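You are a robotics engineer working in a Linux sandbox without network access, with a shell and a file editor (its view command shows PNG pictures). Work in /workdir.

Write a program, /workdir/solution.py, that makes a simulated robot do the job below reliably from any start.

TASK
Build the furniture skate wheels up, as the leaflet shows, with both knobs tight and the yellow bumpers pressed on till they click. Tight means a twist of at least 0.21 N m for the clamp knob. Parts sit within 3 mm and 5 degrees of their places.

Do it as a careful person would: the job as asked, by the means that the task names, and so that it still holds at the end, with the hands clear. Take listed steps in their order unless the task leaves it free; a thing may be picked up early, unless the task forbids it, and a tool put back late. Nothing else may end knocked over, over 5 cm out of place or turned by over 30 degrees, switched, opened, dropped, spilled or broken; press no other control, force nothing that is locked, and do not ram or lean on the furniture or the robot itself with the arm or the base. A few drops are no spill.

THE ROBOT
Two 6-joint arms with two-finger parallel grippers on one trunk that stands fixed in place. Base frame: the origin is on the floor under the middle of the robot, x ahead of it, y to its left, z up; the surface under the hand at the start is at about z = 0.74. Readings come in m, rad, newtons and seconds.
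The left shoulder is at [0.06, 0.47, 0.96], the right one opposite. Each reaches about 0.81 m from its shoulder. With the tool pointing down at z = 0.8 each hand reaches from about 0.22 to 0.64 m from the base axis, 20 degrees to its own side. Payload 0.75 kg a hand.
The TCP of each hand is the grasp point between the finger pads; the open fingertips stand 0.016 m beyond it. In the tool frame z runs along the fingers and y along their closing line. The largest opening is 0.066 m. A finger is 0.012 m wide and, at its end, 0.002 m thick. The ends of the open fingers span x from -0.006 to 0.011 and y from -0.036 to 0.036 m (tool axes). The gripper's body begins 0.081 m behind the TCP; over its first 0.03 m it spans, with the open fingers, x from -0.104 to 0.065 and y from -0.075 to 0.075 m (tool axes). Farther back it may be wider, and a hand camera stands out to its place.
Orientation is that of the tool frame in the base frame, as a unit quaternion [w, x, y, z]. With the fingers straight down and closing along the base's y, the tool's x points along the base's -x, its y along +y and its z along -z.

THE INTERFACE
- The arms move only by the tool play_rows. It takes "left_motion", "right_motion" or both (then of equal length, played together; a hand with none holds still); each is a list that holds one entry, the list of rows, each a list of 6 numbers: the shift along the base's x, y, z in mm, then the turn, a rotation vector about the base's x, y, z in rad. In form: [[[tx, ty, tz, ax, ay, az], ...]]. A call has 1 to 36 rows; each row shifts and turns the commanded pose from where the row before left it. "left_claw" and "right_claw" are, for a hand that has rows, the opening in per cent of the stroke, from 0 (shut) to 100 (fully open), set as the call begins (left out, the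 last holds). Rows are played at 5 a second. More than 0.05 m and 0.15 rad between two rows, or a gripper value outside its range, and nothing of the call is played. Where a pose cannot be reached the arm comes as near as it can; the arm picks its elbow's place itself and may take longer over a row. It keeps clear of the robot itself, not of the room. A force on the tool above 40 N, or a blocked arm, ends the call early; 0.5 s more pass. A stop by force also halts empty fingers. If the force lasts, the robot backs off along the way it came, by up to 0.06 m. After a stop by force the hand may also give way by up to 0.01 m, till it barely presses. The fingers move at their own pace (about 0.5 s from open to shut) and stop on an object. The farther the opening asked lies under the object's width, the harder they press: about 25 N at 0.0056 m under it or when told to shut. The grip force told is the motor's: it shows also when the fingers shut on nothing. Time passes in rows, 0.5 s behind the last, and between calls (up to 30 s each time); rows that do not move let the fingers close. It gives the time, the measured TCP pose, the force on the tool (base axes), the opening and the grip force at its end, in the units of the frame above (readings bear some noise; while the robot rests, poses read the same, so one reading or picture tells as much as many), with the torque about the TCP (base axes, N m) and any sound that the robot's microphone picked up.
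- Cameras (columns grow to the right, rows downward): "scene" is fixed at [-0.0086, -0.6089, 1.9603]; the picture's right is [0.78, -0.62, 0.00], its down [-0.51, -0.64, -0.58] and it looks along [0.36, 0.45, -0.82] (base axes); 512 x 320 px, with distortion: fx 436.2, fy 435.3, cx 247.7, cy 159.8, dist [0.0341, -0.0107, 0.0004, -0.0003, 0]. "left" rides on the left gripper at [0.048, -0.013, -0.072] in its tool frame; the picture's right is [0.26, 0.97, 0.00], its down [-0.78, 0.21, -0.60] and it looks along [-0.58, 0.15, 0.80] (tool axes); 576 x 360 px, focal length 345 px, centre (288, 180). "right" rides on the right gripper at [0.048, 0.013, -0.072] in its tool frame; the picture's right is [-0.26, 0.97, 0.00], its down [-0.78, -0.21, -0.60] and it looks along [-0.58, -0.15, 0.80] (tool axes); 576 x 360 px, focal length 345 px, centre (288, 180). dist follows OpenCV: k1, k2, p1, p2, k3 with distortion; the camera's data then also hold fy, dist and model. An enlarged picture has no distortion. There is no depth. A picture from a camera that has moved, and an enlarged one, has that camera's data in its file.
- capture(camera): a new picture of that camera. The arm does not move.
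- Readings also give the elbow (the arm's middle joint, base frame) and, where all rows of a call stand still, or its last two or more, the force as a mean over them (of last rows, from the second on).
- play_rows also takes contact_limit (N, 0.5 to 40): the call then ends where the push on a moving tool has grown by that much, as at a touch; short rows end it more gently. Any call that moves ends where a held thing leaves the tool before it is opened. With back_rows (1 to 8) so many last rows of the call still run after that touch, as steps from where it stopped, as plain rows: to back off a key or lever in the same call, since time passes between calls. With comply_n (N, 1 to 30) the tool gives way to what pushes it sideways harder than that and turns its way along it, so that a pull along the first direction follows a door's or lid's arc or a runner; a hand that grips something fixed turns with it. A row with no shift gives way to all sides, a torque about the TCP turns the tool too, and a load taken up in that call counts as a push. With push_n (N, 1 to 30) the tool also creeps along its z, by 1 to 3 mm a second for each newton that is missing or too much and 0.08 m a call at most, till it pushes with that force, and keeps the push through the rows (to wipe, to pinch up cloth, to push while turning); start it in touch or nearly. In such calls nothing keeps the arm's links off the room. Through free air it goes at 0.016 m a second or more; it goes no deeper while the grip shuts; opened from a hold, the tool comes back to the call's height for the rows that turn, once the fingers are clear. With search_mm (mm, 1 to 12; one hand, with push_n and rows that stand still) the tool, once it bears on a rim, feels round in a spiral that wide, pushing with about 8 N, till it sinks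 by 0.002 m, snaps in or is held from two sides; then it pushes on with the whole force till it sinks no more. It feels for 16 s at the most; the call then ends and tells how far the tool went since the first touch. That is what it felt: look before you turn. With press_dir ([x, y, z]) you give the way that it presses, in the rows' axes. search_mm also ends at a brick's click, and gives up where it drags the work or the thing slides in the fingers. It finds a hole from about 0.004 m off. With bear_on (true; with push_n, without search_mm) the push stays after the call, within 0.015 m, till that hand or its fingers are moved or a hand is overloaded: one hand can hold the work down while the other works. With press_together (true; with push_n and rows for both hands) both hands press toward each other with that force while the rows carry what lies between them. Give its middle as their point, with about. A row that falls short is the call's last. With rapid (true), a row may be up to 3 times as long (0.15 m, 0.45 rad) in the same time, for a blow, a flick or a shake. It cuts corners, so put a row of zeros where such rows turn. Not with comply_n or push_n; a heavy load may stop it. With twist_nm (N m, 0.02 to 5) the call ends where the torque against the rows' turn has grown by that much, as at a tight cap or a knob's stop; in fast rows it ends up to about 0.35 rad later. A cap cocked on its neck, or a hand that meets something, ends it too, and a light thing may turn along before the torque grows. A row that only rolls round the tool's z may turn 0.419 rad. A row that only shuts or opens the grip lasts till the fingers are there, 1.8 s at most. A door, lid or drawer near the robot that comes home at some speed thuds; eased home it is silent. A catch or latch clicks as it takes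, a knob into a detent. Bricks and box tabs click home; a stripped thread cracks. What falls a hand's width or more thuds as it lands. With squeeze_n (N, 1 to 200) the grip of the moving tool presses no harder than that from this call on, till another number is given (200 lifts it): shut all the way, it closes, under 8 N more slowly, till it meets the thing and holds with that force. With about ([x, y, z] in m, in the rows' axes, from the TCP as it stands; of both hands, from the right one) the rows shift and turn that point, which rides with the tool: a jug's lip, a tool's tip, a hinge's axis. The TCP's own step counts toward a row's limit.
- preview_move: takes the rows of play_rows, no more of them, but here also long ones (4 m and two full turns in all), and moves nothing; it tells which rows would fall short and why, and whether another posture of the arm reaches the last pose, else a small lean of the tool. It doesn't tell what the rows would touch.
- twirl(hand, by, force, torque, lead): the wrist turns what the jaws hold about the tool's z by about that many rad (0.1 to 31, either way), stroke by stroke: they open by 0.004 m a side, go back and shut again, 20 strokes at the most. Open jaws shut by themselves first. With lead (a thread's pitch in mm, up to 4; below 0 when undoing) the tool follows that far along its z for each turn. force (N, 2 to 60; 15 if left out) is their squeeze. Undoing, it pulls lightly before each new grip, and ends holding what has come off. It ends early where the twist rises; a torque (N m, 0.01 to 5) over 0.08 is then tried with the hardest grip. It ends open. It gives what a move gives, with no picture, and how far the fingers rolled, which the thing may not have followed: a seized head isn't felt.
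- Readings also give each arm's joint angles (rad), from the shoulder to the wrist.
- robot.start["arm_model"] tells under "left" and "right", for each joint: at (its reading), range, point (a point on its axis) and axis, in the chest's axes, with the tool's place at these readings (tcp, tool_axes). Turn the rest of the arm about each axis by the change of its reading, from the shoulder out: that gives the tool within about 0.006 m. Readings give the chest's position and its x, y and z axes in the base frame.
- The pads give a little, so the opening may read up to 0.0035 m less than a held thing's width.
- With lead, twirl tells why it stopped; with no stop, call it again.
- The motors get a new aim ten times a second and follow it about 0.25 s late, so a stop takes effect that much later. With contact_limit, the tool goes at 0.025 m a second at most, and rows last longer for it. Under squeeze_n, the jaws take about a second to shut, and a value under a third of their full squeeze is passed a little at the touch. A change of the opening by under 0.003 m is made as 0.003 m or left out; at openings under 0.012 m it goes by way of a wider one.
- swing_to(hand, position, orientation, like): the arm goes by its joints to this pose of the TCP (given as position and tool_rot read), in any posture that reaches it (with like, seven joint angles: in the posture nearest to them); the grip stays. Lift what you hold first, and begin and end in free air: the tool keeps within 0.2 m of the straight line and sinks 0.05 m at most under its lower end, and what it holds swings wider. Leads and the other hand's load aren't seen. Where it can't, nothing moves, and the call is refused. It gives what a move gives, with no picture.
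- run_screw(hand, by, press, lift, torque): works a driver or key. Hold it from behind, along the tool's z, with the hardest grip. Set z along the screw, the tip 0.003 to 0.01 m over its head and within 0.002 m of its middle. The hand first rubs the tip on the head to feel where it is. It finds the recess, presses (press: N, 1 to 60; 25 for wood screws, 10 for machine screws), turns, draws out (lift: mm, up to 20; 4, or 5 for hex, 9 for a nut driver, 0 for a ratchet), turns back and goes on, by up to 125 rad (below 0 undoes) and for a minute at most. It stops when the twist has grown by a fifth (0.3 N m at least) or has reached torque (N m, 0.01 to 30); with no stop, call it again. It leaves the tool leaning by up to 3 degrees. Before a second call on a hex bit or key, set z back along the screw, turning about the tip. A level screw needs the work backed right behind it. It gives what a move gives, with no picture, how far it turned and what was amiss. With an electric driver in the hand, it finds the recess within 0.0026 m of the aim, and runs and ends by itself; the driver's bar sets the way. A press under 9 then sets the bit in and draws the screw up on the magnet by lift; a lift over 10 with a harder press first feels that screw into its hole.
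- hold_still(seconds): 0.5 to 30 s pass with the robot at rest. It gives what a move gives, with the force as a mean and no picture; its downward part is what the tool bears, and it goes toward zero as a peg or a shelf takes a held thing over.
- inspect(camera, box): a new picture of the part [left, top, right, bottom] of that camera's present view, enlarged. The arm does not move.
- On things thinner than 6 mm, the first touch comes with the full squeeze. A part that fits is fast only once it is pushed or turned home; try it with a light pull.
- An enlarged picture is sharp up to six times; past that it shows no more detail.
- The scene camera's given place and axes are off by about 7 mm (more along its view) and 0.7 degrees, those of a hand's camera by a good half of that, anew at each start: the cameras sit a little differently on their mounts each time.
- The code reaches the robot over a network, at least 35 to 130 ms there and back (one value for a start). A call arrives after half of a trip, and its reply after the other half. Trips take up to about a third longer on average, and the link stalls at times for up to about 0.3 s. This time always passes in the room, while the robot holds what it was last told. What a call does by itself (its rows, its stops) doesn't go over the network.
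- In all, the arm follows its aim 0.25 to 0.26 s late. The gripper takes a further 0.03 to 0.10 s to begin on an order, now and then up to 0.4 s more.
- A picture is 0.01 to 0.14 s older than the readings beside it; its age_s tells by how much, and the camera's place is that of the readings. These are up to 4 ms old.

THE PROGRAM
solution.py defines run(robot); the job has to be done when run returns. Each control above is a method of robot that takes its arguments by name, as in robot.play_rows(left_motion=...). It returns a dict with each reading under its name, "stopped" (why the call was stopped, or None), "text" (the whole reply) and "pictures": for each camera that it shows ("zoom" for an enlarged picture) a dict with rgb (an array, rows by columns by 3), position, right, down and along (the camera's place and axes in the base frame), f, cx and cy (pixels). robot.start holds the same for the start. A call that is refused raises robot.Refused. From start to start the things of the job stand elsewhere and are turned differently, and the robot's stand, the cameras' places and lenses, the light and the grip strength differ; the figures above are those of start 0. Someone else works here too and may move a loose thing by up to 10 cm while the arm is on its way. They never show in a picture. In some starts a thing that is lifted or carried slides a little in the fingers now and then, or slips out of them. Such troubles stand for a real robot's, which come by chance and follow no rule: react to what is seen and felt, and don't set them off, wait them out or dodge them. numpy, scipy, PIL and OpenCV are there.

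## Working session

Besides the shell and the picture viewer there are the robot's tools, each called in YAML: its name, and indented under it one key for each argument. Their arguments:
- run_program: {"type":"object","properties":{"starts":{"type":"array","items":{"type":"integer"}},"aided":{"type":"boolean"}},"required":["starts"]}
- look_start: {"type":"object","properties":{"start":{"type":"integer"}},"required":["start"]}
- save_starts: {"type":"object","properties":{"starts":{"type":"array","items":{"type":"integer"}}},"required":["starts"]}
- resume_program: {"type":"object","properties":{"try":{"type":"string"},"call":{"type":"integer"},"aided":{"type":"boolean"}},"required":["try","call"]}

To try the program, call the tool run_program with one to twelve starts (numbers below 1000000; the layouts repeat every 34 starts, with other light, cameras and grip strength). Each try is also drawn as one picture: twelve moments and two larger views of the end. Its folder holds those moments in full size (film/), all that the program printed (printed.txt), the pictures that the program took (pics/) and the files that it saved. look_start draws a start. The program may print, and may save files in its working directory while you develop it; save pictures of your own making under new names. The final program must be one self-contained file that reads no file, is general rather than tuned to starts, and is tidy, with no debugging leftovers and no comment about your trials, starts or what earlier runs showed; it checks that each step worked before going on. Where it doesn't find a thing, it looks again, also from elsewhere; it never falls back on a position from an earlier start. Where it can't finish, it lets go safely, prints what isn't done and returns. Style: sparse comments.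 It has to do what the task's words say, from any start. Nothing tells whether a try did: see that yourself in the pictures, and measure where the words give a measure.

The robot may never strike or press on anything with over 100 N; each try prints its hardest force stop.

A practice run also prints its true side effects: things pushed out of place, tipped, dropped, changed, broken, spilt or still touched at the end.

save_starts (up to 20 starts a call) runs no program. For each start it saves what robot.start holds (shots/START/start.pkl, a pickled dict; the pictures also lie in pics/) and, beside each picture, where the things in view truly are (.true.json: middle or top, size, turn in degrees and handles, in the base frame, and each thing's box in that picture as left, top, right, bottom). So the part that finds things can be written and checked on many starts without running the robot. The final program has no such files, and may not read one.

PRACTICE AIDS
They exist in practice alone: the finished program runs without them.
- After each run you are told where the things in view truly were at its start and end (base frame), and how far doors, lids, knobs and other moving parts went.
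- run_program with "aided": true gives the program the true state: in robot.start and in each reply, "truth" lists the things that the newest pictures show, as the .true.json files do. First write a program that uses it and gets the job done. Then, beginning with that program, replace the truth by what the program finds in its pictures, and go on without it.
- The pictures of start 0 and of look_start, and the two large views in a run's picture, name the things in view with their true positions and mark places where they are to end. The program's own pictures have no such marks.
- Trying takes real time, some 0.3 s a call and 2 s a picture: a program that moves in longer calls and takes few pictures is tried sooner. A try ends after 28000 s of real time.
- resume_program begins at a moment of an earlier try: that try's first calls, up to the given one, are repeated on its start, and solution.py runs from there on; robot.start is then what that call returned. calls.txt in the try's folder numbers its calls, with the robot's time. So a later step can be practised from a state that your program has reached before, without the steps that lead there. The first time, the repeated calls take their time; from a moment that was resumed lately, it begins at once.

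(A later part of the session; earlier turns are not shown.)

run_program:
  starts: [1,9,13,19]

```text
start 1: the program ran to its end; ended at 155 s after 99 calls; force stops 0; side effects: none; picture: runs/012_start1/film.png
truly, at the start (base frame, m): castor middle [0.52, 0.215, 0.775], turned -90.0 degrees; castor middle [0.654, 0.25, 0.775], turned 108.0 degrees; castor middle [0.52, -0.255, 0.775], turned -90.0 degrees; castor middle [0.647, -0.332, 0.775], turned -104.0 degrees; keeper bar middle [0.562, 0.375, 0.76], turned 71.0 degrees; keeper bar middle [0.514, -0.395, 0.76], turned 73.0 degrees; corner bumper middle [0.398, 0.215, 0.764], turned -145.0 degrees; corner bumper middle [0.364, 0.352, 0.757], turned -180.0 degrees; corner bumper middle [0.43, -0.245, 0.764], turned 90.0 degrees; corner bumper middle [0.357, -0.333, 0.75], turned 144.0 degrees; clamp knob middle [0.667, 0.321, 0.767], turned -139.0 degrees; clamp knob middle [0.597, -0.41, 0.767], turned 86.0 degrees; castor wheel middle [0.52, 0.215, 0.788], turned to 0.0 degrees (shut 0.0, open 360.0); skate deck middle [0.535, -0.02, 0.777], turned -90.0 degrees; skate job board middle [0.535, -0.02, 0.752], turned -90.0 degrees; castor wheel middle [0.654, 0.25, 0.788], turned to -0.0 degrees (shut 0.0, open 360.0)
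truly, at the end (base frame, m): castor middle [0.52, 0.215, 0.775], turned -90.0 degrees; castor middle [0.654, 0.25, 0.775], turned 108.0 degrees; castor middle [0.52, -0.255, 0.775], turned -90.0 degrees; castor middle [0.647, -0.332, 0.775], turned -104.0 degrees; keeper bar middle [0.562, 0.375, 0.76], turned 71.0 degrees; keeper bar middle [0.514, -0.395, 0.76], turned 73.0 degrees; corner bumper middle [0.398, 0.215, 0.764], turned -145.0 degrees; corner bumper middle [0.364, 0.352, 0.757], turned -180.0 degrees; corner bumper middle [0.43, -0.245, 0.764], turned 90.0 degrees; corner bumper middle [0.357, -0.333, 0.75], turned 144.0 degrees; clamp knob middle [0.667, 0.321, 0.767], turned -139.0 degrees; clamp knob middle [0.597, -0.41, 0.767], turned 86.0 degrees; skate deck middle [0.535, -0.02, 0.777], turned -90.0 degrees; skate job board middle [0.535, -0.02, 0.752], turned -90.0 degrees; castor wheel middle [0.52, -0.255, 0.788], turned to 0.0 degrees (shut 0.0, open 360.0); skate leaflet middle [0.807, -0.031, 0.873], turned -91.0 degrees
truly, parts that move: castor wheel turns from 0 (shut) to 360 (open) degrees: 0 at the start, 0 to 0 on the way, 0 at the end; castor wheel turns from 0 (shut) to 360 (open) degrees: -0 at the start, -0 to -0 on the way, -0 at the end; castor wheel turns from 0 (shut) to 360 (open) degrees: 0 at the start, 0 to 0 on the way, 0 at the end
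0 [  39.   59.   41.  -18.   61. -135.]
A [0.5 0.6 -0.0]/[0.9 1.1 1.8] | [-0.2 0.1 0.2]/[0.9 0.8 2.1]
B [2.7 -0.9 9.8]/[3.5 2.0 10.5] | [0.7 -0.4 4.7]/[1.2 1.3 5.0] | [-0.4 0.0 4.0]/[0.9 0.4 4.4] | [-0.9 0.1 2.5]/[1.4 0.3 3.8]
C [0.2 0.4 3.2]/[1.5 1.6 4.0] | [0.6 1.0 3.1]/[1.0 1.5 3.2] | [-0.4 0.9 1.6]/[1.4 1.0 1.7] | [0.1 0.6 2.4]/[0.4 0.7 2.7]
D [0.8 0.3 2.8]/[2.3 0.6 4.1] | [0.9 0.4 3.8]/[1.3 0.5 4.7] | [-0.1 0.5 2.4]/[0.8 0.9 3.1] | [0.2 0.1 1.6]/[0.6 0.5 2.2]
calls 100 time 155 cpu 1

start 9: the program ran to its end; ended at 154 s after 99 calls; force stops 0; side effects: none; picture: runs/012_start9/film.png
truly, at the start (base frame, m): castor middle [0.512, 0.212, 0.775], turned -145.0 degrees; castor middle [0.63, 0.215, 0.775], turned -90.0 degrees; castor middle [0.52, -0.255, 0.775], turned -90.0 degrees; castor middle [0.704, -0.348, 0.772], turned -20.0 degrees; keeper bar middle [0.624, 0.315, 0.76], turned 167.0 degrees; keeper bar middle [0.604, -0.271, 0.76], turned 156.0 degrees; corner bumper middle [0.43, 0.205, 0.764], turned 90.0 degrees; corner bumper middle [0.361, 0.342, 0.75], turned -135.0 degrees; corner bumper middle [0.43, -0.245, 0.764], turned 90.0 degrees; corner bumper middle [0.354, -0.321, 0.75], turned -123.0 degrees; clamp knob middle [0.62, 0.397, 0.767], turned -158.0 degrees; clamp knob middle [0.533, -0.434, 0.767], turned 87.0 degrees; castor wheel middle [0.52, -0.255, 0.788], turned to -0.0 degrees (shut 0.0, open 360.0); castor wheel middle [0.512, 0.212, 0.788], turned to -0.0 degrees (shut 0.0, open 360.0); skate deck middle [0.535, -0.02, 0.777], turned -90.0 degrees; skate job board middle [0.535, -0.02, 0.752], turned -90.0 degrees
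truly, at the end (base frame, m): castor middle [0.512, 0.212, 0.775], turned -145.0 degrees; castor middle [0.63, 0.215, 0.775], turned -90.0 degrees; castor middle [0.52, -0.255, 0.775], turned -90.0 degrees; castor middle [0.704, -0.348, 0.772], turned -20.0 degrees; keeper bar middle [0.624, 0.315, 0.76], turned 167.0 degrees; keeper bar middle [0.604, -0.271, 0.76], turned 156.0 degrees; corner bumper middle [0.43, 0.205, 0.764], turned 90.0 degrees; corner bumper middle [0.361, 0.342, 0.75], turned -135.0 degrees; corner bumper middle [0.43, -0.245, 0.764], turned 90.0 degrees; corner bumper middle [0.354, -0.321, 0.75], turned -123.0 degrees; clamp knob middle [0.62, 0.397, 0.767], turned -158.0 degrees; clamp knob middle [0.533, -0.434, 0.767], turned 87.0 degrees; skate deck middle [0.535, -0.02, 0.777], turned -90.0 degrees; skate job board middle [0.535, -0.02, 0.752], turned -90.0 degrees; castor wheel middle [0.52, -0.255, 0.788], turned to -0.0 degrees (shut 0.0, open 360.0); skate leaflet middle [0.813, -0.011, 0.873], turned -89.0 degrees
truly, parts that move: castor wheel turns from 0 (shut) to 360 (open) degrees: -0 at the start, -0 to -0 on the way, -0 at the end; castor wheel turns from 0 (shut) to 360 (open) degrees: -0 at the start, -0 to -0 on the way, -0 at the end; castor wheel turns from 0 (shut) to 360 (open) degrees: -0 at the start, -0 to -0 on the way, -0 at the end
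1 [  42.   51.   65.  -49.   39. -105.]
A [-0.2 0.2 -0.5]/[0.7 1.1 0.9] | [-0.1 0.3 0.6]/[0.3 0.7 1.4]
B [-0.6 -0.2 -0.6]/[1.2 1.6 1.1] | [0.1 -0.0 -0.3]/[1.2 1.6 1.6] | [0.5 -0.0 0.3]/[0.6 0.8 2.0] | [0.4 -0.5 0.3]/[0.6 0.7 2.0]
C [-0.5 -0.3 -0.6]/[1.0 0.7 0.8] | [-0.1 -0.1 -0.7]/[0.7 0.8 0.8] | [0.5 0.2 0.5]/[1.0 0.9 2.0] | [0.1 0.1 0.5]/[1.0 0.8 1.7]
D [0.2 -0.8 -0.5]/[1.1 1.8 1.2] | [-0.3 -0.6 -0.4]/[0.5 1.6 0.7] | [0.0 0.4 -0.5]/[0.5 0.5 1.0] | [0.5 0.4 -0.3]/[0.6 0.4 0.8]
calls 100 time 154 cpu 1

start 13: the program ran to its end; ended at 153 s after 99 calls; force stops 0; side effects: none; picture: runs/012_start13/film.png
truly, at the start (base frame, m): castor middle [0.52, 0.215, 0.775], turned -90.0 degrees; castor middle [0.63, 0.215, 0.775], turned -90.0 degrees; castor middle [0.52, -0.255, 0.775], turned -90.0 degrees; castor middle [0.63, -0.255, 0.775], turned -90.0 degrees; keeper bar middle [0.697, 0.31, 0.758], turned 130.0 degrees; keeper bar middle [0.613, -0.342, 0.76], turned 73.0 degrees; corner bumper middle [0.43, 0.205, 0.764], turned 90.0 degrees; corner bumper middle [0.34, 0.227, 0.75], turned 140.0 degrees; corner bumper middle [0.402, -0.255, 0.764], turned -84.0 degrees; corner bumper middle [0.347, -0.335, 0.75], turned 19.0 degrees; clamp knob middle [0.523, 0.315, 0.767], turned 71.0 degrees; clamp knob middle [0.515, -0.37, 0.767], turned -102.0 degrees; castor wheel middle [0.52, -0.255, 0.788], turned to -0.0 degrees (shut 0.0, open 360.0); castor wheel middle [0.63, -0.255, 0.788], turned to -0.0 degrees (shut 0.0, open 360.0); castor wheel middle [0.52, 0.215, 0.788], turned to -0.0 degrees (shut 0.0, open 360.0); skate deck middle [0.535, -0.02, 0.777], turned -90.0 degrees
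truly, at the end (base frame, m): castor middle [0.52, 0.215, 0.775], turned -90.0 degrees; castor middle [0.63, 0.215, 0.775], turned -90.0 degrees; castor middle [0.52, -0.255, 0.775], turned -90.0 degrees; castor middle [0.63, -0.255, 0.775], turned -90.0 degrees; keeper bar middle [0.697, 0.31, 0.758], turned 130.0 degrees; keeper bar middle [0.613, -0.342, 0.76], turned 73.0 degrees; corner bumper middle [0.43, 0.205, 0.764], turned 90.0 degrees; corner bumper middle [0.34, 0.227, 0.75], turned 140.0 degrees; corner bumper middle [0.402, -0.255, 0.764], turned -84.0 degrees; corner bumper middle [0.347, -0.335, 0.75], turned 19.0 degrees; clamp knob middle [0.523, 0.315, 0.767], turned 71.0 degrees; clamp knob middle [0.515, -0.37, 0.767], turned -102.0 degrees; skate deck middle [0.535, -0.02, 0.777], turned -90.0 degrees; skate job board middle [0.535, -0.02, 0.752], turned -90.0 degrees; castor wheel middle [0.52, -0.255, 0.788], turned to -0.0 degrees (shut 0.0, open 360.0); castor wheel middle [0.63, -0.255, 0.788], turned to -0.0 degrees (shut 0.0, open 360.0)
truly, parts that move: castor wheel turns from 0 (shut) to 360 (open) degrees: -0 at the start, -0 to -0 on the way, -0 at the end; castor wheel turns from 0 (shut) to 360 (open) degrees: -0 at the start, -0 to -0 on the way, -0 at the end; castor wheel turns from 0 (shut) to 360 (open) degrees: -0 at the start, -0 to -0 on the way, -0 at the end
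2 [  40.   46.   66.  -10.   50. -152.]
A [-0.0 0.1 -0.3]/[1.0 0.8 0.8] | [-0.3 -0.1 0.5]/[0.4 0.3 1.2]
B [-0.2 -1.8 -0.3]/[1.1 2.5 0.6] | [0.8 -0.9 1.0]/[1.2 1.1 2.1] | [1.2 -0.2 1.6]/[1.4 0.5 2.9] | [0.9 0.2 2.3]/[1.0 0.5 3.5]
C [-0.2 1.1 -0.5]/[1.6 1.5 1.0] | [-0.0 0.5 0.4]/[1.1 0.7 0.8] | [0.1 0.4 0.1]/[0.4 0.6 0.6] | [-0.0 -0.2 -0.4]/[1.0 0.5 1.1]
D [0.7 0.7 -0.5]/[1.2 1.2 1.2] | [0.3 -0.2 0.3]/[0.5 0.6 1.0] | [0.2 0.3 -0.6]/[0.9 0.7 1.0] | [0.5 -0.2 -0.2]/[0.9 0.4 1.0]
calls 100 time 152 cpu 1

start 19: the program ran to its end; ended at 150 s after 99 calls; force stops 0; side effects: none; picture: runs/012_start19/film.png
truly, at the start (base frame, m): castor middle [0.518, 0.235, 0.775], turned 32.0 degrees; castor middle [0.685, 0.287, 0.775], turned 112.0 degrees; castor middle [0.641, -0.458, 0.775], turned 173.0 degrees; castor middle [0.571, -0.268, 0.775], turned 133.0 degrees; keeper bar middle [0.609, 0.309, 0.76], turned 170.0 degrees; keeper bar middle [0.537, -0.472, 0.756], turned 113.0 degrees; corner bumper middle [0.409, 0.204, 0.764], turned 32.0 degrees; corner bumper middle [0.452, 0.366, 0.764], turned -48.0 degrees; corner bumper middle [0.453, -0.248, 0.764], turned 79.0 degrees; corner bumper middle [0.33, -0.298, 0.75], turned -59.0 degrees; clamp knob middle [0.541, 0.394, 0.767], turned 113.0 degrees; clamp knob middle [0.642, -0.368, 0.767], turned -93.0 degrees; castor wheel middle [0.518, 0.235, 0.788], turned to -0.0 degrees (shut 0.0, open 360.0); castor wheel middle [0.571, -0.268, 0.788], turned to -0.0 degrees (shut 0.0, open 360.0); skate deck middle [0.535, -0.02, 0.777], turned -90.0 degrees; skate job board middle [0.535, -0.02, 0.752], turned -90.0 degrees
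truly, at the end (base frame, m): castor middle [0.518, 0.235, 0.775], turned 32.0 degrees; castor middle [0.685, 0.287, 0.775], turned 112.0 degrees; castor middle [0.641, -0.458, 0.775], turned 173.0 degrees; castor middle [0.571, -0.268, 0.775], turned 133.0 degrees; keeper bar middle [0.609, 0.309, 0.76], turned 170.0 degrees; keeper bar middle [0.537, -0.472, 0.756], turned 113.0 degrees; corner bumper middle [0.409, 0.204, 0.764], turned 32.0 degrees; corner bumper middle [0.452, 0.366, 0.764], turned -48.0 degrees; corner bumper middle [0.453, -0.248, 0.764], turned 79.0 degrees; corner bumper middle [0.33, -0.298, 0.75], turned -59.0 degrees; clamp knob middle [0.541, 0.394, 0.767], turned 113.0 degrees; clamp knob middle [0.642, -0.368, 0.767], turned -93.0 degrees; skate deck middle [0.535, -0.02, 0.777], turned -90.0 degrees; skate job board middle [0.535, -0.02, 0.752], turned -90.0 degrees; castor wheel middle [0.571, -0.268, 0.788], turned to -0.0 degrees (shut 0.0, open 360.0); skate leaflet middle [0.807, -0.021, 0.873], turned -91.0 degrees
truly, parts that move: castor wheel turns from 0 (shut) to 360 (open) degrees: -0 at the start, -0 to -0 on the way, -0 at the end; castor wheel turns from 0 (shut) to 360 (open) degrees: -0 at the start, -0 to -0 on the way, -0 at the end; castor wheel turns from 0 (shut) to 360 (open) degrees: -0 at the start, -0 to -0 on the way, -0 at the end
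3 [  43.   39.   86.  -43.   24. -119.]
A [0.1 0.4 0.5]/[1.0 1.3 1.0] | [-0.4 0.3 -0.7]/[0.9 0.8 1.0]
B [-0.1 -1.1 0.7]/[1.2 1.7 1.3] | [0.4 -0.5 0.4]/[1.0 1.0 1.2] | [0.8 -0.4 1.8]/[1.2 0.9 2.8] | [1.0 -0.2 2.5]/[1.2 0.5 3.2]
C [0.4 0.9 0.4]/[1.3 2.0 0.8] | [0.4 0.3 1.0]/[0.8 1.2 1.2] | [-0.1 -0.0 0.9]/[0.9 0.8 1.3] | [0.2 -0.1 1.1]/[1.0 0.6 1.3]
D [-0.6 -0.6 0.4]/[1.5 0.9 0.8] | [-0.1 -0.2 0.5]/[0.8 0.6 0.9] | [0.9 -0.2 1.6]/[1.0 0.6 1.9] | [0.6 0.1 1.8]/[0.8 0.3 2.2]
calls 100 time 150 cpu 1
```

```bash
cd /workdir; ls; wc -l src/*.py *.py; cat build.sh; cat src/a_base.py src/b_models.py
```

```text
build.sh
dev.py
exlib.py
exp.py
fake.py
jointlog.py
kin.py
kin_test.py
lib0.py
load.txt
montage.py
pics
rect.py
replay.py
runs
shots
show.py
sol.py
solution.py
src
start0
t.py
trace.py
truths.py
v
   116 src/a_base.py
   156 src/b_models.py
   151 src/c_vision.py
   232 src/d_kin.py
   221 src/e_find.py
   316 src/f_job.py
    78 dev.py
    33 exlib.py
    36 exp.py
    32 fake.py
    11 jointlog.py
    21 kin.py
    24 kin_test.py
    38 lib0.py
    14 montage.py
    11 rect.py
    30 replay.py
     8 show.py
  1192 sol.py
  1269 solution.py
     6 t.py
    41 trace.py
    11 truths.py
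  4047 total
cat src/[a-z]_*.py > sol.py
"""Builds the furniture skate: castors, keeper bars, clamp knobs, corner bumpers."""
import copy

import cv2
import numpy as np
from scipy import ndimage
from scipy.spatial import ConvexHull
from scipy.spatial.transform import Rotation

MM = 0.001
DEG = np.pi / 180
UP = np.array([0.0, 0.0, 1.0])
HANDS = ("left", "right")


class Setback(Exception):
    """A step did not work; it may be tried again."""


# ---------------------------------------------------------------- geometry

def norm(v):
    return np.linalg.norm(v, axis=-1)


def unit(v):
    return v / norm(v)[..., None]


def exp(w):
    return Rotation.from_rotvec(w).as_matrix()


def log(R):
    return Rotation.from_matrix(R).as_rotvec()


def flip(R):
    return np.swapaxes(R, -1, -2)


def rot(axis, a):
    i, j = (axis + 1) % 3, (axis + 2) % 3
    R = np.zeros(np.shape(a) + (3, 3))
    R[..., axis, axis] = 1
    R[..., i, i] = R[..., j, j] = np.cos(a)
    R[..., j, i], R[..., i, j] = np.sin(a), -np.sin(a)
    return R


def pose(p=(0, 0, 0), R=np.eye(3)):
    T = np.zeros(np.broadcast_shapes(np.shape(p)[:-1], np.shape(R)[:-2]) + (4, 4))
    T[..., :3, :3], T[..., :3, 3], T[..., 3, 3] = R, p, 1
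    return T


def inv(T):
    return np.linalg.inv(T)


def apply(T, P):
    """Points moved by one pose or by each of a stack of poses."""
    shift = T[..., :3, 3] if np.ndim(P) == 1 else T[..., None, :3, 3]
    return np.asarray(P, float) @ flip(T[..., :3, :3]) + shift


def about(R, centre):
    return pose(centre - R @ centre, R)


def twist(x, centre):
    """The motion that turns by x[3:] about centre and shifts by x[:3]."""
    return pose(x[:3]) @ about(exp(x[3:]), centre)


def gap(A, B):
    """Shift and turn from pose A to pose B."""
    return np.concatenate([B[..., :3, 3] - A[..., :3, 3], log(B[..., :3, :3] @ flip(A[..., :3, :3]))], -1)


def nudged(T, d):
    return pose(T[..., :3, 3] + d[..., :3], exp(d[..., 3:]) @ T[..., :3, :3])


def between(A, B, n):
    return nudged(A, np.outer(np.linspace(0, 1, n + 1), gap(A, B)))


def raised(T, dz):
    return pose(np.multiply.outer(dz, UP)) @ T


def wrap(a, period=2 * np.pi):
    return (a + period / 2) % period - period / 2


def yaw_of(T):
    return np.arctan2(T[1, 0] - T[0, 1], T[0, 0] + T[1, 1])


def lean_of(T):
    return np.arccos(np.clip(T[2, 2], -1, 1))


def spread(shift, turn, R=np.eye(3)):
    """A pose covariance from standard deviations along the axes R."""
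    axes = np.kron(np.eye(2), R)
    return axes @ np.diag(np.r_[np.broadcast_to(shift, 3), np.broadcast_to(turn, 3)] ** 2) @ axes.T


def grid(*axes):
    return np.stack(np.meshgrid(*axes, indexing="ij"), -1).reshape(-1, len(axes))


def ramp(x, lo, hi):
    return np.clip((x - lo) / (hi - lo), 0, 1)


# ---------------------------------------------------------------- shapes

class Solid:
    """A convex piece of one material, with sample points along its edges."""

    def __init__(self, points, stuff, step=1.5 * MM, creases=False, traced=True, where=None, warp=None):
        hull = ConvexHull(points)
        _, first, face = np.unique(hull.equations.round(5), axis=0, return_index=True, return_inverse=True)
        self.planes, self.corners = hull.equations[first], hull.points[hull.vertices]
        self.stuff, self.creases, self.traced = stuff, creases, traced
        self.middle = (self.corners.max(0) + self.corners.min(0)) / 2
        self.radius = np.linalg.norm(self.corners - self.middle, axis=1).max()
        self.bulky = hull.volume > 30 * MM ** 3
        face, samples, faces = face.ravel(), [], []
        for i, (tri, others) in enumerate(zip(hull.simplices, hull.neighbors)):
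            for k, j in enumerate(others):
                if face[i] < face[j]:
                    a, b = hull.points[np.delete(tri, k)]
                    ends = np.linspace(a, b, max(1, round(np.linalg.norm(b - a) / step)) + 1)
                    samples.append(np.stack([ends[:-1], ends[1:]], 1))
                    faces += [(face[i], face[j])] * (len(ends) - 1)
        samples, faces = np.vstack(samples), np.array(faces)
        if where:
            keep = where(samples.mean(1))
            samples, faces = samples[keep], faces[keep]
        self.normals = self.planes[faces, :3]
        self.levels = self.planes[faces, 3]
        if warp:
            samples, self.corners = warp(samples), warp(self.corners)
        self.points, self.along = samples.mean(1), samples[:, 1] - samples[:, 0]
        self.outward = unit(self.normals.sum(1))
        self.sharp = (self.normals[:, 0] * self.normals[:, 1]).sum(1) < 0.3

    def moved(self, T):
        other, R = copy.copy(self), T[:3, :3].T
        other.corners, other.points, other.middle = (apply(T, P) for P in (self.corners, self.points, self.middle))
        other.along, other.outward, other.normals = self.along @ R, self.outward @ R, self.normals @ R
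        other.planes, other.levels = self.planes @ inv(T), self.levels - other.normals @ T[:3, 3]
        return other

    def blocks(self, eye, P):
        """Which of the sight lines from eye to the points P pass through this solid."""
        d = P - eye
        rate = d @ self.planes[:, :3].T
        t = -(self.planes[:, :3] @ eye + self.planes[:, 3]) / np.where(rate == 0, 1e-12, rate)
        enter = np.maximum(np.where(rate < 0, t, -np.inf).max(1), 0)
        return enter < np.minimum(np.where(rate >= 0, t, np.inf).min(1), 1)


def box(x, y, z):
    return grid(x, y, z) * MM


def lathe(profile, at=(0, 0), sides=32):
    """Points of an upright body of revolution from (radius, height) pairs in mm."""
    a = np.arange(sides) * 2 * np.pi / sides
    grow = 1 + (np.pi / sides) ** 2 / 3
    return np.vstack([np.c_[at[0] + r * grow * np.cos(a), at[1] + r * grow * np.sin(a), 0 * a + z]
                      for r, z in profile]) * MM


def rounded(x, y, r, z):
    return np.vstack([lathe([(r, z[0]), (r, z[1])], at, 16) for at in grid((r - x, x - r), (r - y, y - r))])


def disc(at, r, z, stuff="", sides=16):
    return Solid(lathe([(r, z - 0.1), (r, z)], at, sides), stuff)


def post(at, r, neck, tip, top, sides):
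    body = lathe([(r, 0), (r, neck), (tip, top - 0.1)], at, sides)
    return [Solid(body, "shade", where=lambda P: P[:, 2] < (top - 0.3) * MM), disc(at, tip, top, "steel", sides)]


def about_axle(profile, sides=40):
    return lathe(profile, sides=sides)[:, ::-1] + (0, 0, AXLE)


def lobed(P, depth=0.1):
    swell = 1 + depth * (1 + np.cos(6 * np.arctan2(P[..., 1:2], P[..., :1])))
    return np.concatenate([P[..., :2] * swell, P[..., 2:]], -1)


def fingers(width):
    """Both fingers in the tool's frame; only their ends are traced."""
    wedge = finger_wedge(16, -60) + (0, width / 2, 0)
    return [Solid(wedge * (1, s, 1), "dark", where=lambda P: P[:, 2] > -22 * MM) for s in (-1, 1)]


# The deck's frame: origin in the middle of its top, x along its short side.
BOARD_Z, TABLE_Z = -18 * MM, -32 * MM
BOARD_HALF = np.array([153, 439]) * MM
STUDS = grid([0], (-85, 85))
CASTOR_SEATS = grid((-64, 64), (-85, 85))
HOLES = grid((-22, 22), (-20, 20))
PINS = (CASTOR_SEATS[:, None] + HOLES).reshape(-1, 2)
PEGS = grid((-87, 87), (-137, 137))
PIN_TOP, PEG_TOP, STUD_TOP = 8 * MM, 12.5 * MM, 27 * MM
PLATE, AXLE = 2 * MM, 34 * MM

JIG = [Solid(box((sx * a, sx * b), (sy * c, sy * d), (-18, -8)), "wood", traced=False)
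       for sx, sy in grid((-1, 1), (-1, 1)) for a, b, c, d in ((101, 111, 121, 161), (71, 101, 151, 161))]
BOARD = [Solid(box((-153, 153), (-439, 439), (-32, -18.1)), "wood", 50 * MM, traced=False),
         Solid(box((-149, 149), (-434.5, 434.5), (-18.1, -18)), "mat", 3 * MM)]
DECK = ([Solid(rounded(99.6, 149.55, 12, (-18, 0)), "wood", 2 * MM)]
        + sum((post(at, 3, 4.9, 1.5, 8.1, 12) for at in PINS), [])
        + sum((post(at, 4.6, 10.2, 3.1, 12.5, 16) for at in PEGS), [])
        + sum((post(at, 3.85, 25.3, 3, 26.3, 16) for at in STUDS), []))
BENCH = DECK + BOARD + JIG

# A part's frame: origin in the middle of its underside, z up, x along the axle or the bar.
CASTOR = ([Solid(about_axle([(22.4, -8.8), (24.1, -8.1), (24.85, -6.4), (24.85, 6.4), (24.1, 8.1), (22.4, 8.8)]), "red"),
           Solid(box((-30, 30), (-29, 29), (2, 2.1)), "")]
          + [disc(at, 3.35, 2.15) for at in HOLES]
          + [Solid(np.vstack([box((s * 11, s * 13.5), (-24, 24), [2]), box((s * 11, s * 13.5), (-11, 11), [43])]),
                   "", traced=False) for s in (-1, 1)]
          + [Solid(box((-29, 29), (-28, 28), (0, 1)), "", 50 * MM, traced=False)])
BAR = [Solid(box((-46, 46), (-16, 16), (0.2, 11.8)), "blue", creases=True), disc((0, 0), 4.6, 11.85)]
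KNOB = [Solid(lathe([(13.2, 12.5), (13.2, 26)], sides=48), "black", warp=lobed),
        Solid(lathe([(10.5, 0), (10.5, 12.5)]), "yellow")]
BUMPER = [Solid(lathe([(15.1, 0), (17.5, 2.3), (17.5, 16.7), (16.5, 19.1), (14.1, 20.1)]), "yellow")]

# What stands round the board: the leaflet, the wall, and odds and ends beyond both ends.
AROUND = [Solid(points, "", 1.0, traced=False) for points in (
    np.vstack([box((165, 300), (-180, 180), [-32]), box((260, 300), (-180, 180), [260])]),
    box((290, 330), (-900, 900), (-32, 500)),
    box((-300, 300), (540, 800), (-32, 20)), box((-300, 300), (-800, -540), (-32, 20)))]


def surface(corners, step):
    """Points all over a box or wedge, given by its corners in the order of box()."""
    c = corners.reshape(2, 2, 2, 3)
    ticks = [np.linspace(0, 1, int(norm(np.diff(c, axis=k)).max() / step) + 2) for k in range(3)]
    u = grid(*ticks)
    u = u[((u == 0) | (u == 1)).any(1)]
    w = np.stack([1 - u, u], -1)
    return np.einsum("ni,nj,nk,ijkd->nd", w[:, 0], w[:, 1], w[:, 2], c)


def finger_wedge(far, near):
    """The corners of the part of a shut finger between two places along the tool's z."""
    end, root = box((-1.9, 8.1), (0, 1.8), [16]), box((-27.8, 24.2), (7.1, 33.8), [-60])
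    return np.stack([end + (root - end) * (16 - z) / 76 for z in (far, near)], 1).reshape(-1, 3)


FINGER = np.vstack([surface(finger_wedge(16, -14), 6 * MM), surface(finger_wedge(-20, -62), 13 * MM)])
PALM = np.vstack([surface(box(*sides), 28 * MM) for sides in (
    ((-22, 22), (-75, 75), (-96, -72)), ((-30, 30), (-35, 35), (-230, -100)),
    ((42, 68), (-28, 28), (-95, -70)), ((-115, -60), (-25, 25), (-140, -100)))])


def gripper(width):
    finger = FINGER + (0, width / 2, 0)
    return np.vstack([finger, finger * (1, -1, 1), PALM])
```

```bash
cd /workdir; cat src/c_vision.py src/d_kin.py
```

```text
# ---------------------------------------------------------------- pictures

class View:
    """A picture, its camera's pose, and the solids known to stand in the way."""

    def __init__(self, shot, T=None, cast=(0, 0)):
        self.rgb = shot["rgb"].astype(np.float32)
        self.f, self.centre = shot["f"], np.array([shot["cx"], shot["cy"]]) - 0.5
        self.size = np.array(self.rgb.shape[1::-1])
        self.T = pose(shot["position"], np.c_[shot["right"], shot["down"], shot["along"]]) if T is None else T
        self.screens, self.mask = [], None
        r, g, b = np.log(cv2.GaussianBlur(self.rgb, (0, 0), 0.8) + 6).transpose(2, 0, 1)
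        self.tints = np.dstack([r - g, b - g])
        r, b = r - cast[0], b - cast[1]
        green = cv2.GaussianBlur(g - (r + b) / 2, (0, 0), 1.5)
        yellow = ramp(g - b - 0.8 * (r - g), 0.45, 0.75) * ramp(r - g, -0.1, 0.05)
        red = ramp(r - g, 0.55, 0.85)
        blue = ramp(b - r, 0.25, 0.6)
        wood = ramp(r - b, 0.25, 0.6) * (1 - red) * (1 - yellow)
        plain = (1 - red) * (1 - yellow) * (1 - blue)
        dim = plain * (1 - wood) * ramp(g, 4.9, 4.5)
        self.maps = {"yellow": yellow, "red": red, "blue": blue, "wood": wood, "mat": dim,
                     "black": dim * ramp(green, 0.045, 0.005), "dark": plain * ramp(g, 4.7, 3.6),
                     "steel": plain * ramp(r - b, 0.7, 0.2), "shade": -2.5 * g}

    def project(self, P):
        C = apply(inv(self.T), P)
        return self.centre + self.f * C[..., :2] / np.maximum(C[..., 2:], 1e-3)

    def holds(self, uv, rim=0):
        return ((uv >= rim) & (uv <= self.size - 1 - rim)).all(-1)

    def rays(self, uv):
        uv = np.asarray(uv, float)
        return np.concatenate([(uv - self.centre) / self.f, np.ones_like(uv[..., :1])], -1) @ self.T[:3, :3].T

    def on_level(self, uv, z):
        d = self.rays(uv)
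        return self.T[:3, 3] + d * (z - self.T[2, 3]) / np.minimum(d[..., 2:], -1e-3)

    def hidden(self, P, bodies):
        out = np.zeros(len(P), bool)
        for solids, T in bodies:
            eye, Q = apply(inv(T), self.T[:3, 3]), apply(inv(T), P)
            to = np.array([s.middle for s in solids]) - eye
            near = (to ** 2).sum(1) - (unit(Q - eye) @ to.T) ** 2 < np.array([s.radius for s in solids]) ** 2
            for k in np.flatnonzero(near.any(0)):
                out[near[:, k]] |= solids[k].blocks(eye, Q[near[:, k]])
        return out

    def covered(self):
        """The pixels that the fingers take up."""
        if self.mask is None:
            mask = np.zeros(self.size[::-1], np.uint8)
            for solids, T in self.screens[:1]:
                for solid in solids:
                    cv2.fillConvexPoly(mask, cv2.convexHull(self.project(apply(T, solid.corners)).astype(np.int32)), 1)
            self.mask = cv2.dilate(mask, np.ones((7, 7), np.uint8)) > 0
        return self.mask

    def outline(self, solids, T):
        """The visible contour samples of a body: points, picture normals, weights, materials."""
        eye, parts = apply(inv(T), self.T[:3, 3]), []
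        for s in solids:
            if s.traced:
                front = s.normals @ eye + s.levels > 0
                rim = front[:, 0] != front[:, 1]
                use = rim | (front[:, 0] & s.sharp & s.creases)
                parts.append((s.points[use], s.along[use], s.outward[use], np.where(rim[use], s.stuff, "")))
        Q, along, outward, stuff = (np.concatenate(x) for x in zip(*parts))
        P = apply(T, Q)
        uv = self.project(P)
        tangent = self.project(apply(T, Q + along * 0.1)) - uv
        length = np.linalg.norm(tangent, axis=1) + 1e-9
        normal = tangent[:, ::-1] * (1, -1) / length[:, None]
        lifted = apply(T, Q + outward * 0.15 * MM)
        normal *= np.where(((self.project(lifted) - uv) * normal).sum(1) < 0, -1, 1)[:, None]
        keep = self.holds(uv, 3) & (apply(inv(self.T), P)[:, 2] > 0.01)
        clear = lifted + unit(self.T[:3, 3] - P) * MM
        keep[keep] = ~self.hidden(clear[keep], [(solids, T)] + self.screens)
        return Q[keep], normal[keep], np.minimum(length[keep] * 10 / 4, 1), stuff[keep]

    def across(self, image, uv, normal, steps):
        side = normal[:, ::-1] * (1, -1)
        at = (uv[:, None] + steps[:, None] * normal[:, None]).astype(np.float32)
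        return sum(cv2.remap(image, at + (k * side[:, None]).astype(np.float32), None, cv2.INTER_LINEAR,
                             borderMode=cv2.BORDER_REPLICATE) for k in (-1, 0, 1)) / 3

    def edges(self, uv, normal, stuff, reach):
        """How far out along its normal each sample's edge lies, and how clear that edge is."""
        pad = 6
        steps = np.arange(-2 * reach - pad, 2 * reach + pad + 1) / 2
        colour = self.across(self.rgb, uv, normal, steps)
        slope = ndimage.gaussian_filter1d(colour, 1.6, axis=1, order=1)
        change = np.linalg.norm(slope, axis=2)
        tint = slope / (ndimage.gaussian_filter1d(colour, 1.6, axis=1) + 20)
        shade = tint.mean(2, keepdims=True)
        score = np.minimum(np.sqrt(shade[..., 0] ** 2 + 6 * ((tint - shade) ** 2).sum(2)) * 16, 1)
        for name in self.maps.keys() & set(stuff):
            use = stuff == name
            inside = self.across(self.maps[name], uv[use], normal[use], steps)
            score[use] = -ndimage.gaussian_filter1d(inside, 2.6, axis=1, order=1) * 8
        score = np.clip(score, 0, 1)[:, pad:-pad]
        best = (score * np.exp(-0.5 * (steps[pad:-pad] / reach) ** 2)).argmax(1)
        row = np.arange(len(uv))[:, None]
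        near = best[:, None] + pad + np.arange(-3, 4)
        top = near[row[:, 0], change[row, near].argmax(1)]
        a, b, c = change[row, top[:, None] + (-1, 0, 1)].T
        offset = steps[top] + 0.25 * np.clip((a - c) / np.minimum(a - 2 * b + c, -1e-6), -1, 1)
        return offset, ramp(score[row[:, 0], best], 0.08, 0.4)


class Fit:
    """A body's pose, drawn from a guess onto its contours in one or more views.

    cov is the guess's covariance: shift and turn about centre, in the views' axes."""

    def __init__(self, views, solids, guess, cov, centre=None, reaches=(14, 9, 5, 3, 2), start=np.zeros(6)):
        centre = guess[:3, 3] if centre is None else centre
        prior, x = inv(cov), start
        self.cov, self.share, self.count = cov, 0.0, 0.0
        for reach in reaches:
            T, found = twist(x, centre) @ guess, []
            for view in views:
                Q, normal, weight, stuff = view.outline(solids, T)
                if len(Q):
                    uv = view.project(apply(T, Q))
                    offset, clear = view.edges(uv, normal, stuff, reach)
                    found.append((view, Q, normal, weight, clear, (uv * normal).sum(1) + offset))
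            if not found:
                break
            scale = max(0.7, reach / 3)
            for _ in range(4):
                T, H, g, good = twist(x, centre) @ guess, prior.copy(), -prior @ x, 0.0
                for view, Q, normal, weight, clear, seen in found:
                    P = apply(T, Q)
                    miss = seen - (view.project(P) * normal).sum(1)
                    C = apply(inv(view.T), P)
                    push = np.c_[normal, -(normal * C[:, :2]).sum(1) / C[:, 2]] * view.f / C[:, 2:]
                    push = push @ view.T[:3, :3].T
                    J = np.c_[push, np.cross(P - centre - x[:3], push)]
                    w = weight * clear / (1 + (miss / (2 * scale)) ** 2) ** 2 / (2 * scale) ** 2
                    H += (J.T * w) @ J
                    g += (J.T * w) @ miss
                    good += (weight * clear)[abs(miss) < 1.3].sum()
                x = x + np.linalg.solve(H, g)
            self.cov, self.count = np.linalg.inv(H), good
            self.share = good / sum(f[3].sum() for f in found)
        self.x, self.T = x, twist(x, centre) @ guess


# ---------------------------------------------------------------- arm

STIFFNESS = np.array([43, 265, 227, 10.4, 37, 10.4])
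PLAY = np.array([2.5, 17, 10, 4, 4, 4]) / 1000


class Chain:
    """The kinematics of one arm. With all joints at zero it points straight up."""

    def __init__(self, model, chest):
        real = [i for i, axis in enumerate(model["axis"]) if norm(np.array(axis)) > 0.5]
        T, points, signs = np.eye(4), [], []
        for i, k in zip(real, (2, 1, 1, 2, 1, 2)):
            point, axis = np.array(model["point"][i]), np.array(model["axis"][i])
            points.append(apply(T, point))
            signs.append(np.sign((T[:3, :3] @ axis)[k]))
            T = T @ about(exp(-model["at"][i] * unit(axis)), point)
        self.shoulder = points[1] + np.round(chest, 3)
        upper = (points[2] - points[1]) * (1, 0, 1)
        self.upper, self.kink = norm(upper), np.arctan2(upper[0], upper[2])
        self.fore = points[4][2] - points[2][2]
        self.hand = apply(T, model["tcp"])[2] - points[4][2]
        self.limits = np.sort(np.array(model["range"])[real] * np.array(signs)[:, None], axis=1)

    def frames(self, q):
        """The tool's pose, and a point on and the direction of each joint's axis."""
        a, b, c, d, e, f = np.moveaxis(q, -1, 0)
        R1 = rot(2, a)
        R3 = R1 @ rot(1, b + c)
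        R5 = R3 @ rot(2, d) @ rot(1, e)
        elbow = self.shoulder + (R1 @ rot(1, b + self.kink))[..., 2] * self.upper
        wrist = elbow + R3[..., 2] * self.fore
        points = [self.shoulder, self.shoulder, elbow, wrist, wrist, wrist]
        axes = [UP, R1[..., 1], R1[..., 1], R3[..., 2], R5[..., 1], R5[..., 2]]
        return pose(wrist + R5[..., 2] * self.hand, R5 @ rot(2, f)), points, axes

    def tool(self, q):
        return self.frames(q)[0]

    def jacobian(self, q):
        T, points, axes = self.frames(q)
        return np.c_[np.cross(axes, T[:3, 3] - np.array(points)), axes].T

    def joints(self, T):
        """The joint angles for a tool pose; beyond its reach the arm is stretched toward it."""
        w = T[..., :3, 3] - T[..., :3, 2] * self.hand - self.shoulder
        bend = np.arccos(np.clip((norm(w) ** 2 - self.upper ** 2 - self.fore ** 2) / (2 * self.upper * self.fore), -1, 1))
        waist = np.arctan2(w[..., 1], w[..., 0])
        slope = (np.arctan2(norm(w[..., :2]), w[..., 2])
                 - np.arctan2(self.fore * np.sin(bend), self.upper + self.fore * np.cos(bend)))
        M = flip(rot(2, waist) @ rot(1, slope + bend)) @ T[..., :3, :3]
        return np.stack([waist, slope - self.kink, bend + self.kink, np.arctan2(M[..., 1, 2], M[..., 0, 2]),
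                         np.arccos(np.clip(M[..., 2, 2], -1, 1)), np.arctan2(M[..., 2, 1], -M[..., 2, 0])], -1)


def aim(p, heading, tilt):
    """A tool pose that leans by tilt toward heading, with the camera on its upper side."""
    return pose(p, rot(2, heading) @ rot(1, np.pi - tilt) @ rot(2, np.pi))


class Arm:
    """One arm with its hand and camera. Poses are true ones, in the deck's frame.

    The joints lag behind their aim by their friction, so the aim is led ahead by as much.
    The readings' errors are learnt from where the bench shows in the pictures."""

    def __init__(self, robot, side, reading):
        self.robot, self.side, self.sign = robot, side, 1 if side == "left" else -1
        self.chain = Chain(reading["arm_model"][side], reading["chest position"])
        self.bounds = self.chain.limits + (0.04, -0.04)
        self.bounds[2:5, 0] = self.chain.kink + 0.24, -2.0, 0.2
        self.bounds[3, 1] = 2.0
        self.take(reading)
        self.command, self.offset = self.read, np.zeros(6)
        self.lead = np.zeros(6)
        self.base, self.zero, self.tip = np.eye(4), np.zeros(6), np.eye(4)
        self.cov = np.diag(np.r_[0.01, 0.015, 0.02, 0.04, 0.04, 0.05, [2 * MM] * 3, [0.01] * 3,
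                                 0.02, 0.02, 0.006, 0.003, 0.003, 0.04] ** 2)
        self.mount, self.cast, self.slip = None, np.zeros(2), np.eye(4)
        self.load = np.zeros((0, 3))

    def take(self, reply):
        w, x, y, z = reply[self.side + "_tool_rot"]
        self.read = pose(reply[self.side + "_position"], Rotation.from_quat([x, y, z, w]).as_matrix())
        self.q = self.chain.joints(self.read)
        self.width = reply[self.side + "_gripper_width"]
        self.reply = reply

    def tool(self, q=None):
        return self.slip @ self.base @ self.chain.tool((self.q if q is None else q) + self.zero) @ self.tip

    def joints(self, T):
        return self.chain.joints(inv(self.slip @ self.base) @ T @ inv(self.tip)) - self.zero

    def spare(self, q):
        """How far the joints are from the bounds that they are kept within."""
        stretch = q[..., 2] + self.zero[2] - self.chain.kink - 0.15
        return np.minimum(np.minimum(q - self.bounds[:, 0], self.bounds[:, 1] - q).min(-1), stretch)

    def sensitivity(self):
        T, turn = self.tool(), np.kron(np.eye(2), self.base[:3, :3])
        lever = np.eye(6)
        lever[:3, 3:] = np.cross(np.eye(3), T[:3, 3]).T
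        return np.c_[turn @ self.chain.jacobian(self.q + self.zero), np.kron(np.eye(2), T[:3, :3]), lever]

    def doubt(self):
        B = self.sensitivity()
        return B @ self.cov @ B.T + spread(1.3 * MM, 0.009)

    def learn(self, T, cov):
        """Takes in the tool's pose as seen; what the model can't explain is kept as slip."""
        self.slip = np.eye(4)
        B, S = self.sensitivity(), self.doubt()
        gain = self.cov @ B.T @ inv(S)
        x = gain @ gap(self.tool(), T)
        self.cov = self.cov - gain @ (S - cov) @ gain.T
        self.zero, self.tip = self.zero + x[:6], self.tip @ twist(x[6:12], np.zeros(3))
        self.base = twist(x[12:], np.zeros(3)) @ self.base
        self.slip = T @ inv(self.tool())

    def call(self, rows, **options):
        reply = self.robot.play_rows(**{self.side + "_motion": [(rows * (1000, 1000, 1000, 1, 1, 1)).tolist()]}, **options)
        self.take(reply)
        return reply

    def claw(self, width):
        return {self.side + "_claw": float(np.clip(width / 0.066 * 100, 0, 100))}

    def grip(self, width, **options):
        self.call(np.zeros((1, 6)), **self.claw(width), **options)
        return self.width

    def follow(self, path, touching=False, wrench=np.zeros(6), **options):
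        """Plays joint positions as rows, bent by as much as the joints give under a wrench.

        In free air, what is left of the lag is learnt."""
        rows, wrenches = [], np.broadcast_to(wrench, (len(path), 6))
        for before, q, w in zip(np.vstack([self.q, path]), path, wrenches):
            self.lead = np.clip(self.lead + (q - before) / 0.002, -1, 1)
            goal = nudged(self.chain.tool(q + self.lead * PLAY + w @ self.chain.jacobian(q) / STIFFNESS), self.offset)
            row = gap(self.command, goal)
            n = int(max(norm(row[:3]) / 0.049, norm(row[3:]) / 0.148)) + 1
            rows += [row / n] * n
            self.command = goal
        for part in np.array_split(np.array(rows), (len(rows) + 35) // 36):
            if self.call(part, **options)["stopped"]:
                self.lead = np.zeros(6)
                self.command = self.read
                return self.reply["stopped"]
        if not touching:
            self.offset = gap(self.chain.tool(self.q + self.lead * PLAY), self.command)

    def effort(self):
        """The force and torque that the joints' give shows the hand to exert."""
        give = wrap(self.chain.joints(nudged(self.command, -self.offset)) - self.q) - self.lead * PLAY
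        return np.linalg.solve(self.chain.jacobian(self.q).T, give * STIFFNESS)

    def trace(self, path, speed, **options):
        """Follows a dense joint path, eased at both ends; speed is in m per row."""
        tools = self.chain.tool(path)
        d = gap(tools[:-1], tools[1:])
        effort = np.max([norm(d[:, :3]) / speed, norm(d[:, 3:]) / 0.135, abs(np.diff(path, axis=0)).max(1) / 0.25], 0)
        s = np.r_[0, np.cumsum(effort + 1e-9)]
        for n in range(1, 400):
            pace = np.minimum(np.minimum((np.arange(n) + 1) / 1.7, (n - np.arange(n)) / 2.8), 1)
            if pace.sum() >= s[-1]:
                break
        at = np.cumsum(pace) / pace.sum() * s[-1]
        return self.follow(np.stack([np.interp(at, s, q) for q in path.T], 1), **options)

    def posture(self, poses):
        """The joint path through poses, from the present joint angles on."""
        path = np.unwrap(np.vstack([self.q, self.joints(poses)]), axis=0)
        path[1:] = np.clip(path[1:], *(self.bounds + (-0.03, 0.03)).T)
        return path

    def line(self, T, speed=20 * MM, **options):
        return self.trace(self.posture(between(self.tool(), T, 12)[1:]), speed, **options)

    def settle(self, T, within=0.5 * MM, tries=3):
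        """Comes down to T, each time from the same side, so that the joints lag alike."""
        for _ in range(tries):
            above, goal = self.posture(raised(T, np.array([6 * MM, 0])))[1:]
            back = np.where(above - goal < -0.001, -1, 1) * np.maximum(abs(above - goal), 0.006)
            self.follow(goal + np.outer((1, 1, 0.55, 0.2, 0), back))
            miss = gap(self.tool(), T)
            note("settle", self, T)
            if norm(miss[:2]) < within and abs(miss[2]) < 2 * within and norm(miss[3:]) < 0.012:
                break

    def travel(self, T, clear=72 * MM, **options):
        """Goes up, over everything on the bench, and down to T."""
        cloud = np.vstack([gripper(self.width), self.load])

        def lifted(poses):
            return raised(poses, np.maximum(clear - apply(poses, cloud)[..., 2].min(-1), 0))

        self.slip = np.eye(4)
        up = self.posture(between(self.tool(), lifted(self.tool()), 6))
        down = np.clip(self.joints(between(lifted(T), T, 6)), *(self.bounds + (-0.03, 0.03)).T)
        down = np.unwrap(down[::-1], axis=0)[::-1]
        across = np.linspace(up[-1], down[0], 40)
        across = across + wrap(self.joints(lifted(self.tool(across))) - across)
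        stopped = self.trace(np.vstack([up, np.clip(across, *(self.bounds + (-0.03, 0.03)).T), down]), 38 * MM, **options)
        if stopped:
            raise Setback("the %s arm was stopped on its way: %s" % (self.side, stopped))

    def overview(self, p, height):
        """A pose from which the camera looks down on p."""
        to = p[:2] - apply(self.base, self.chain.shoulder)[:2]
        poses = aim(np.r_[p[:2], height - 0.085], np.arctan2(to[1], to[0]) + self.sign * 0.4, 35 * DEG)
        poses = pose(np.outer(np.arange(30) * -0.01, np.r_[unit(to), 0])) @ poses
        return poses[np.argmax(self.spare(self.joints(poses)) > 0.02)]

    def shoot(self):
        return self.robot.capture(camera=self.side)["pictures"][self.side]

    def view(self, shot):
        self.slip = np.eye(4)
        view = View(shot, self.tool() @ self.mount, self.cast)
        view.screens = [(fingers(self.width + 0.5 * MM), self.tool())]
        return view

    def calibrate(self, shot):
        """Finds the camera's place on the hand from the fingers in a picture."""
        view, pair = View(shot), fingers(self.width)
        fit = max((Fit([view], pair, self.read @ pose(UP * dz), spread(4 * MM, 0.004), view.T[:3, 3], (24, 12, 8, 5, 3))
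                   for dz in (0, 5 * MM, -5 * MM)), key=lambda f: f.count)
        self.mount = inv(fit.T if fit.share > 0.4 else self.read) @ view.T
        return fit.share > 0.6
```

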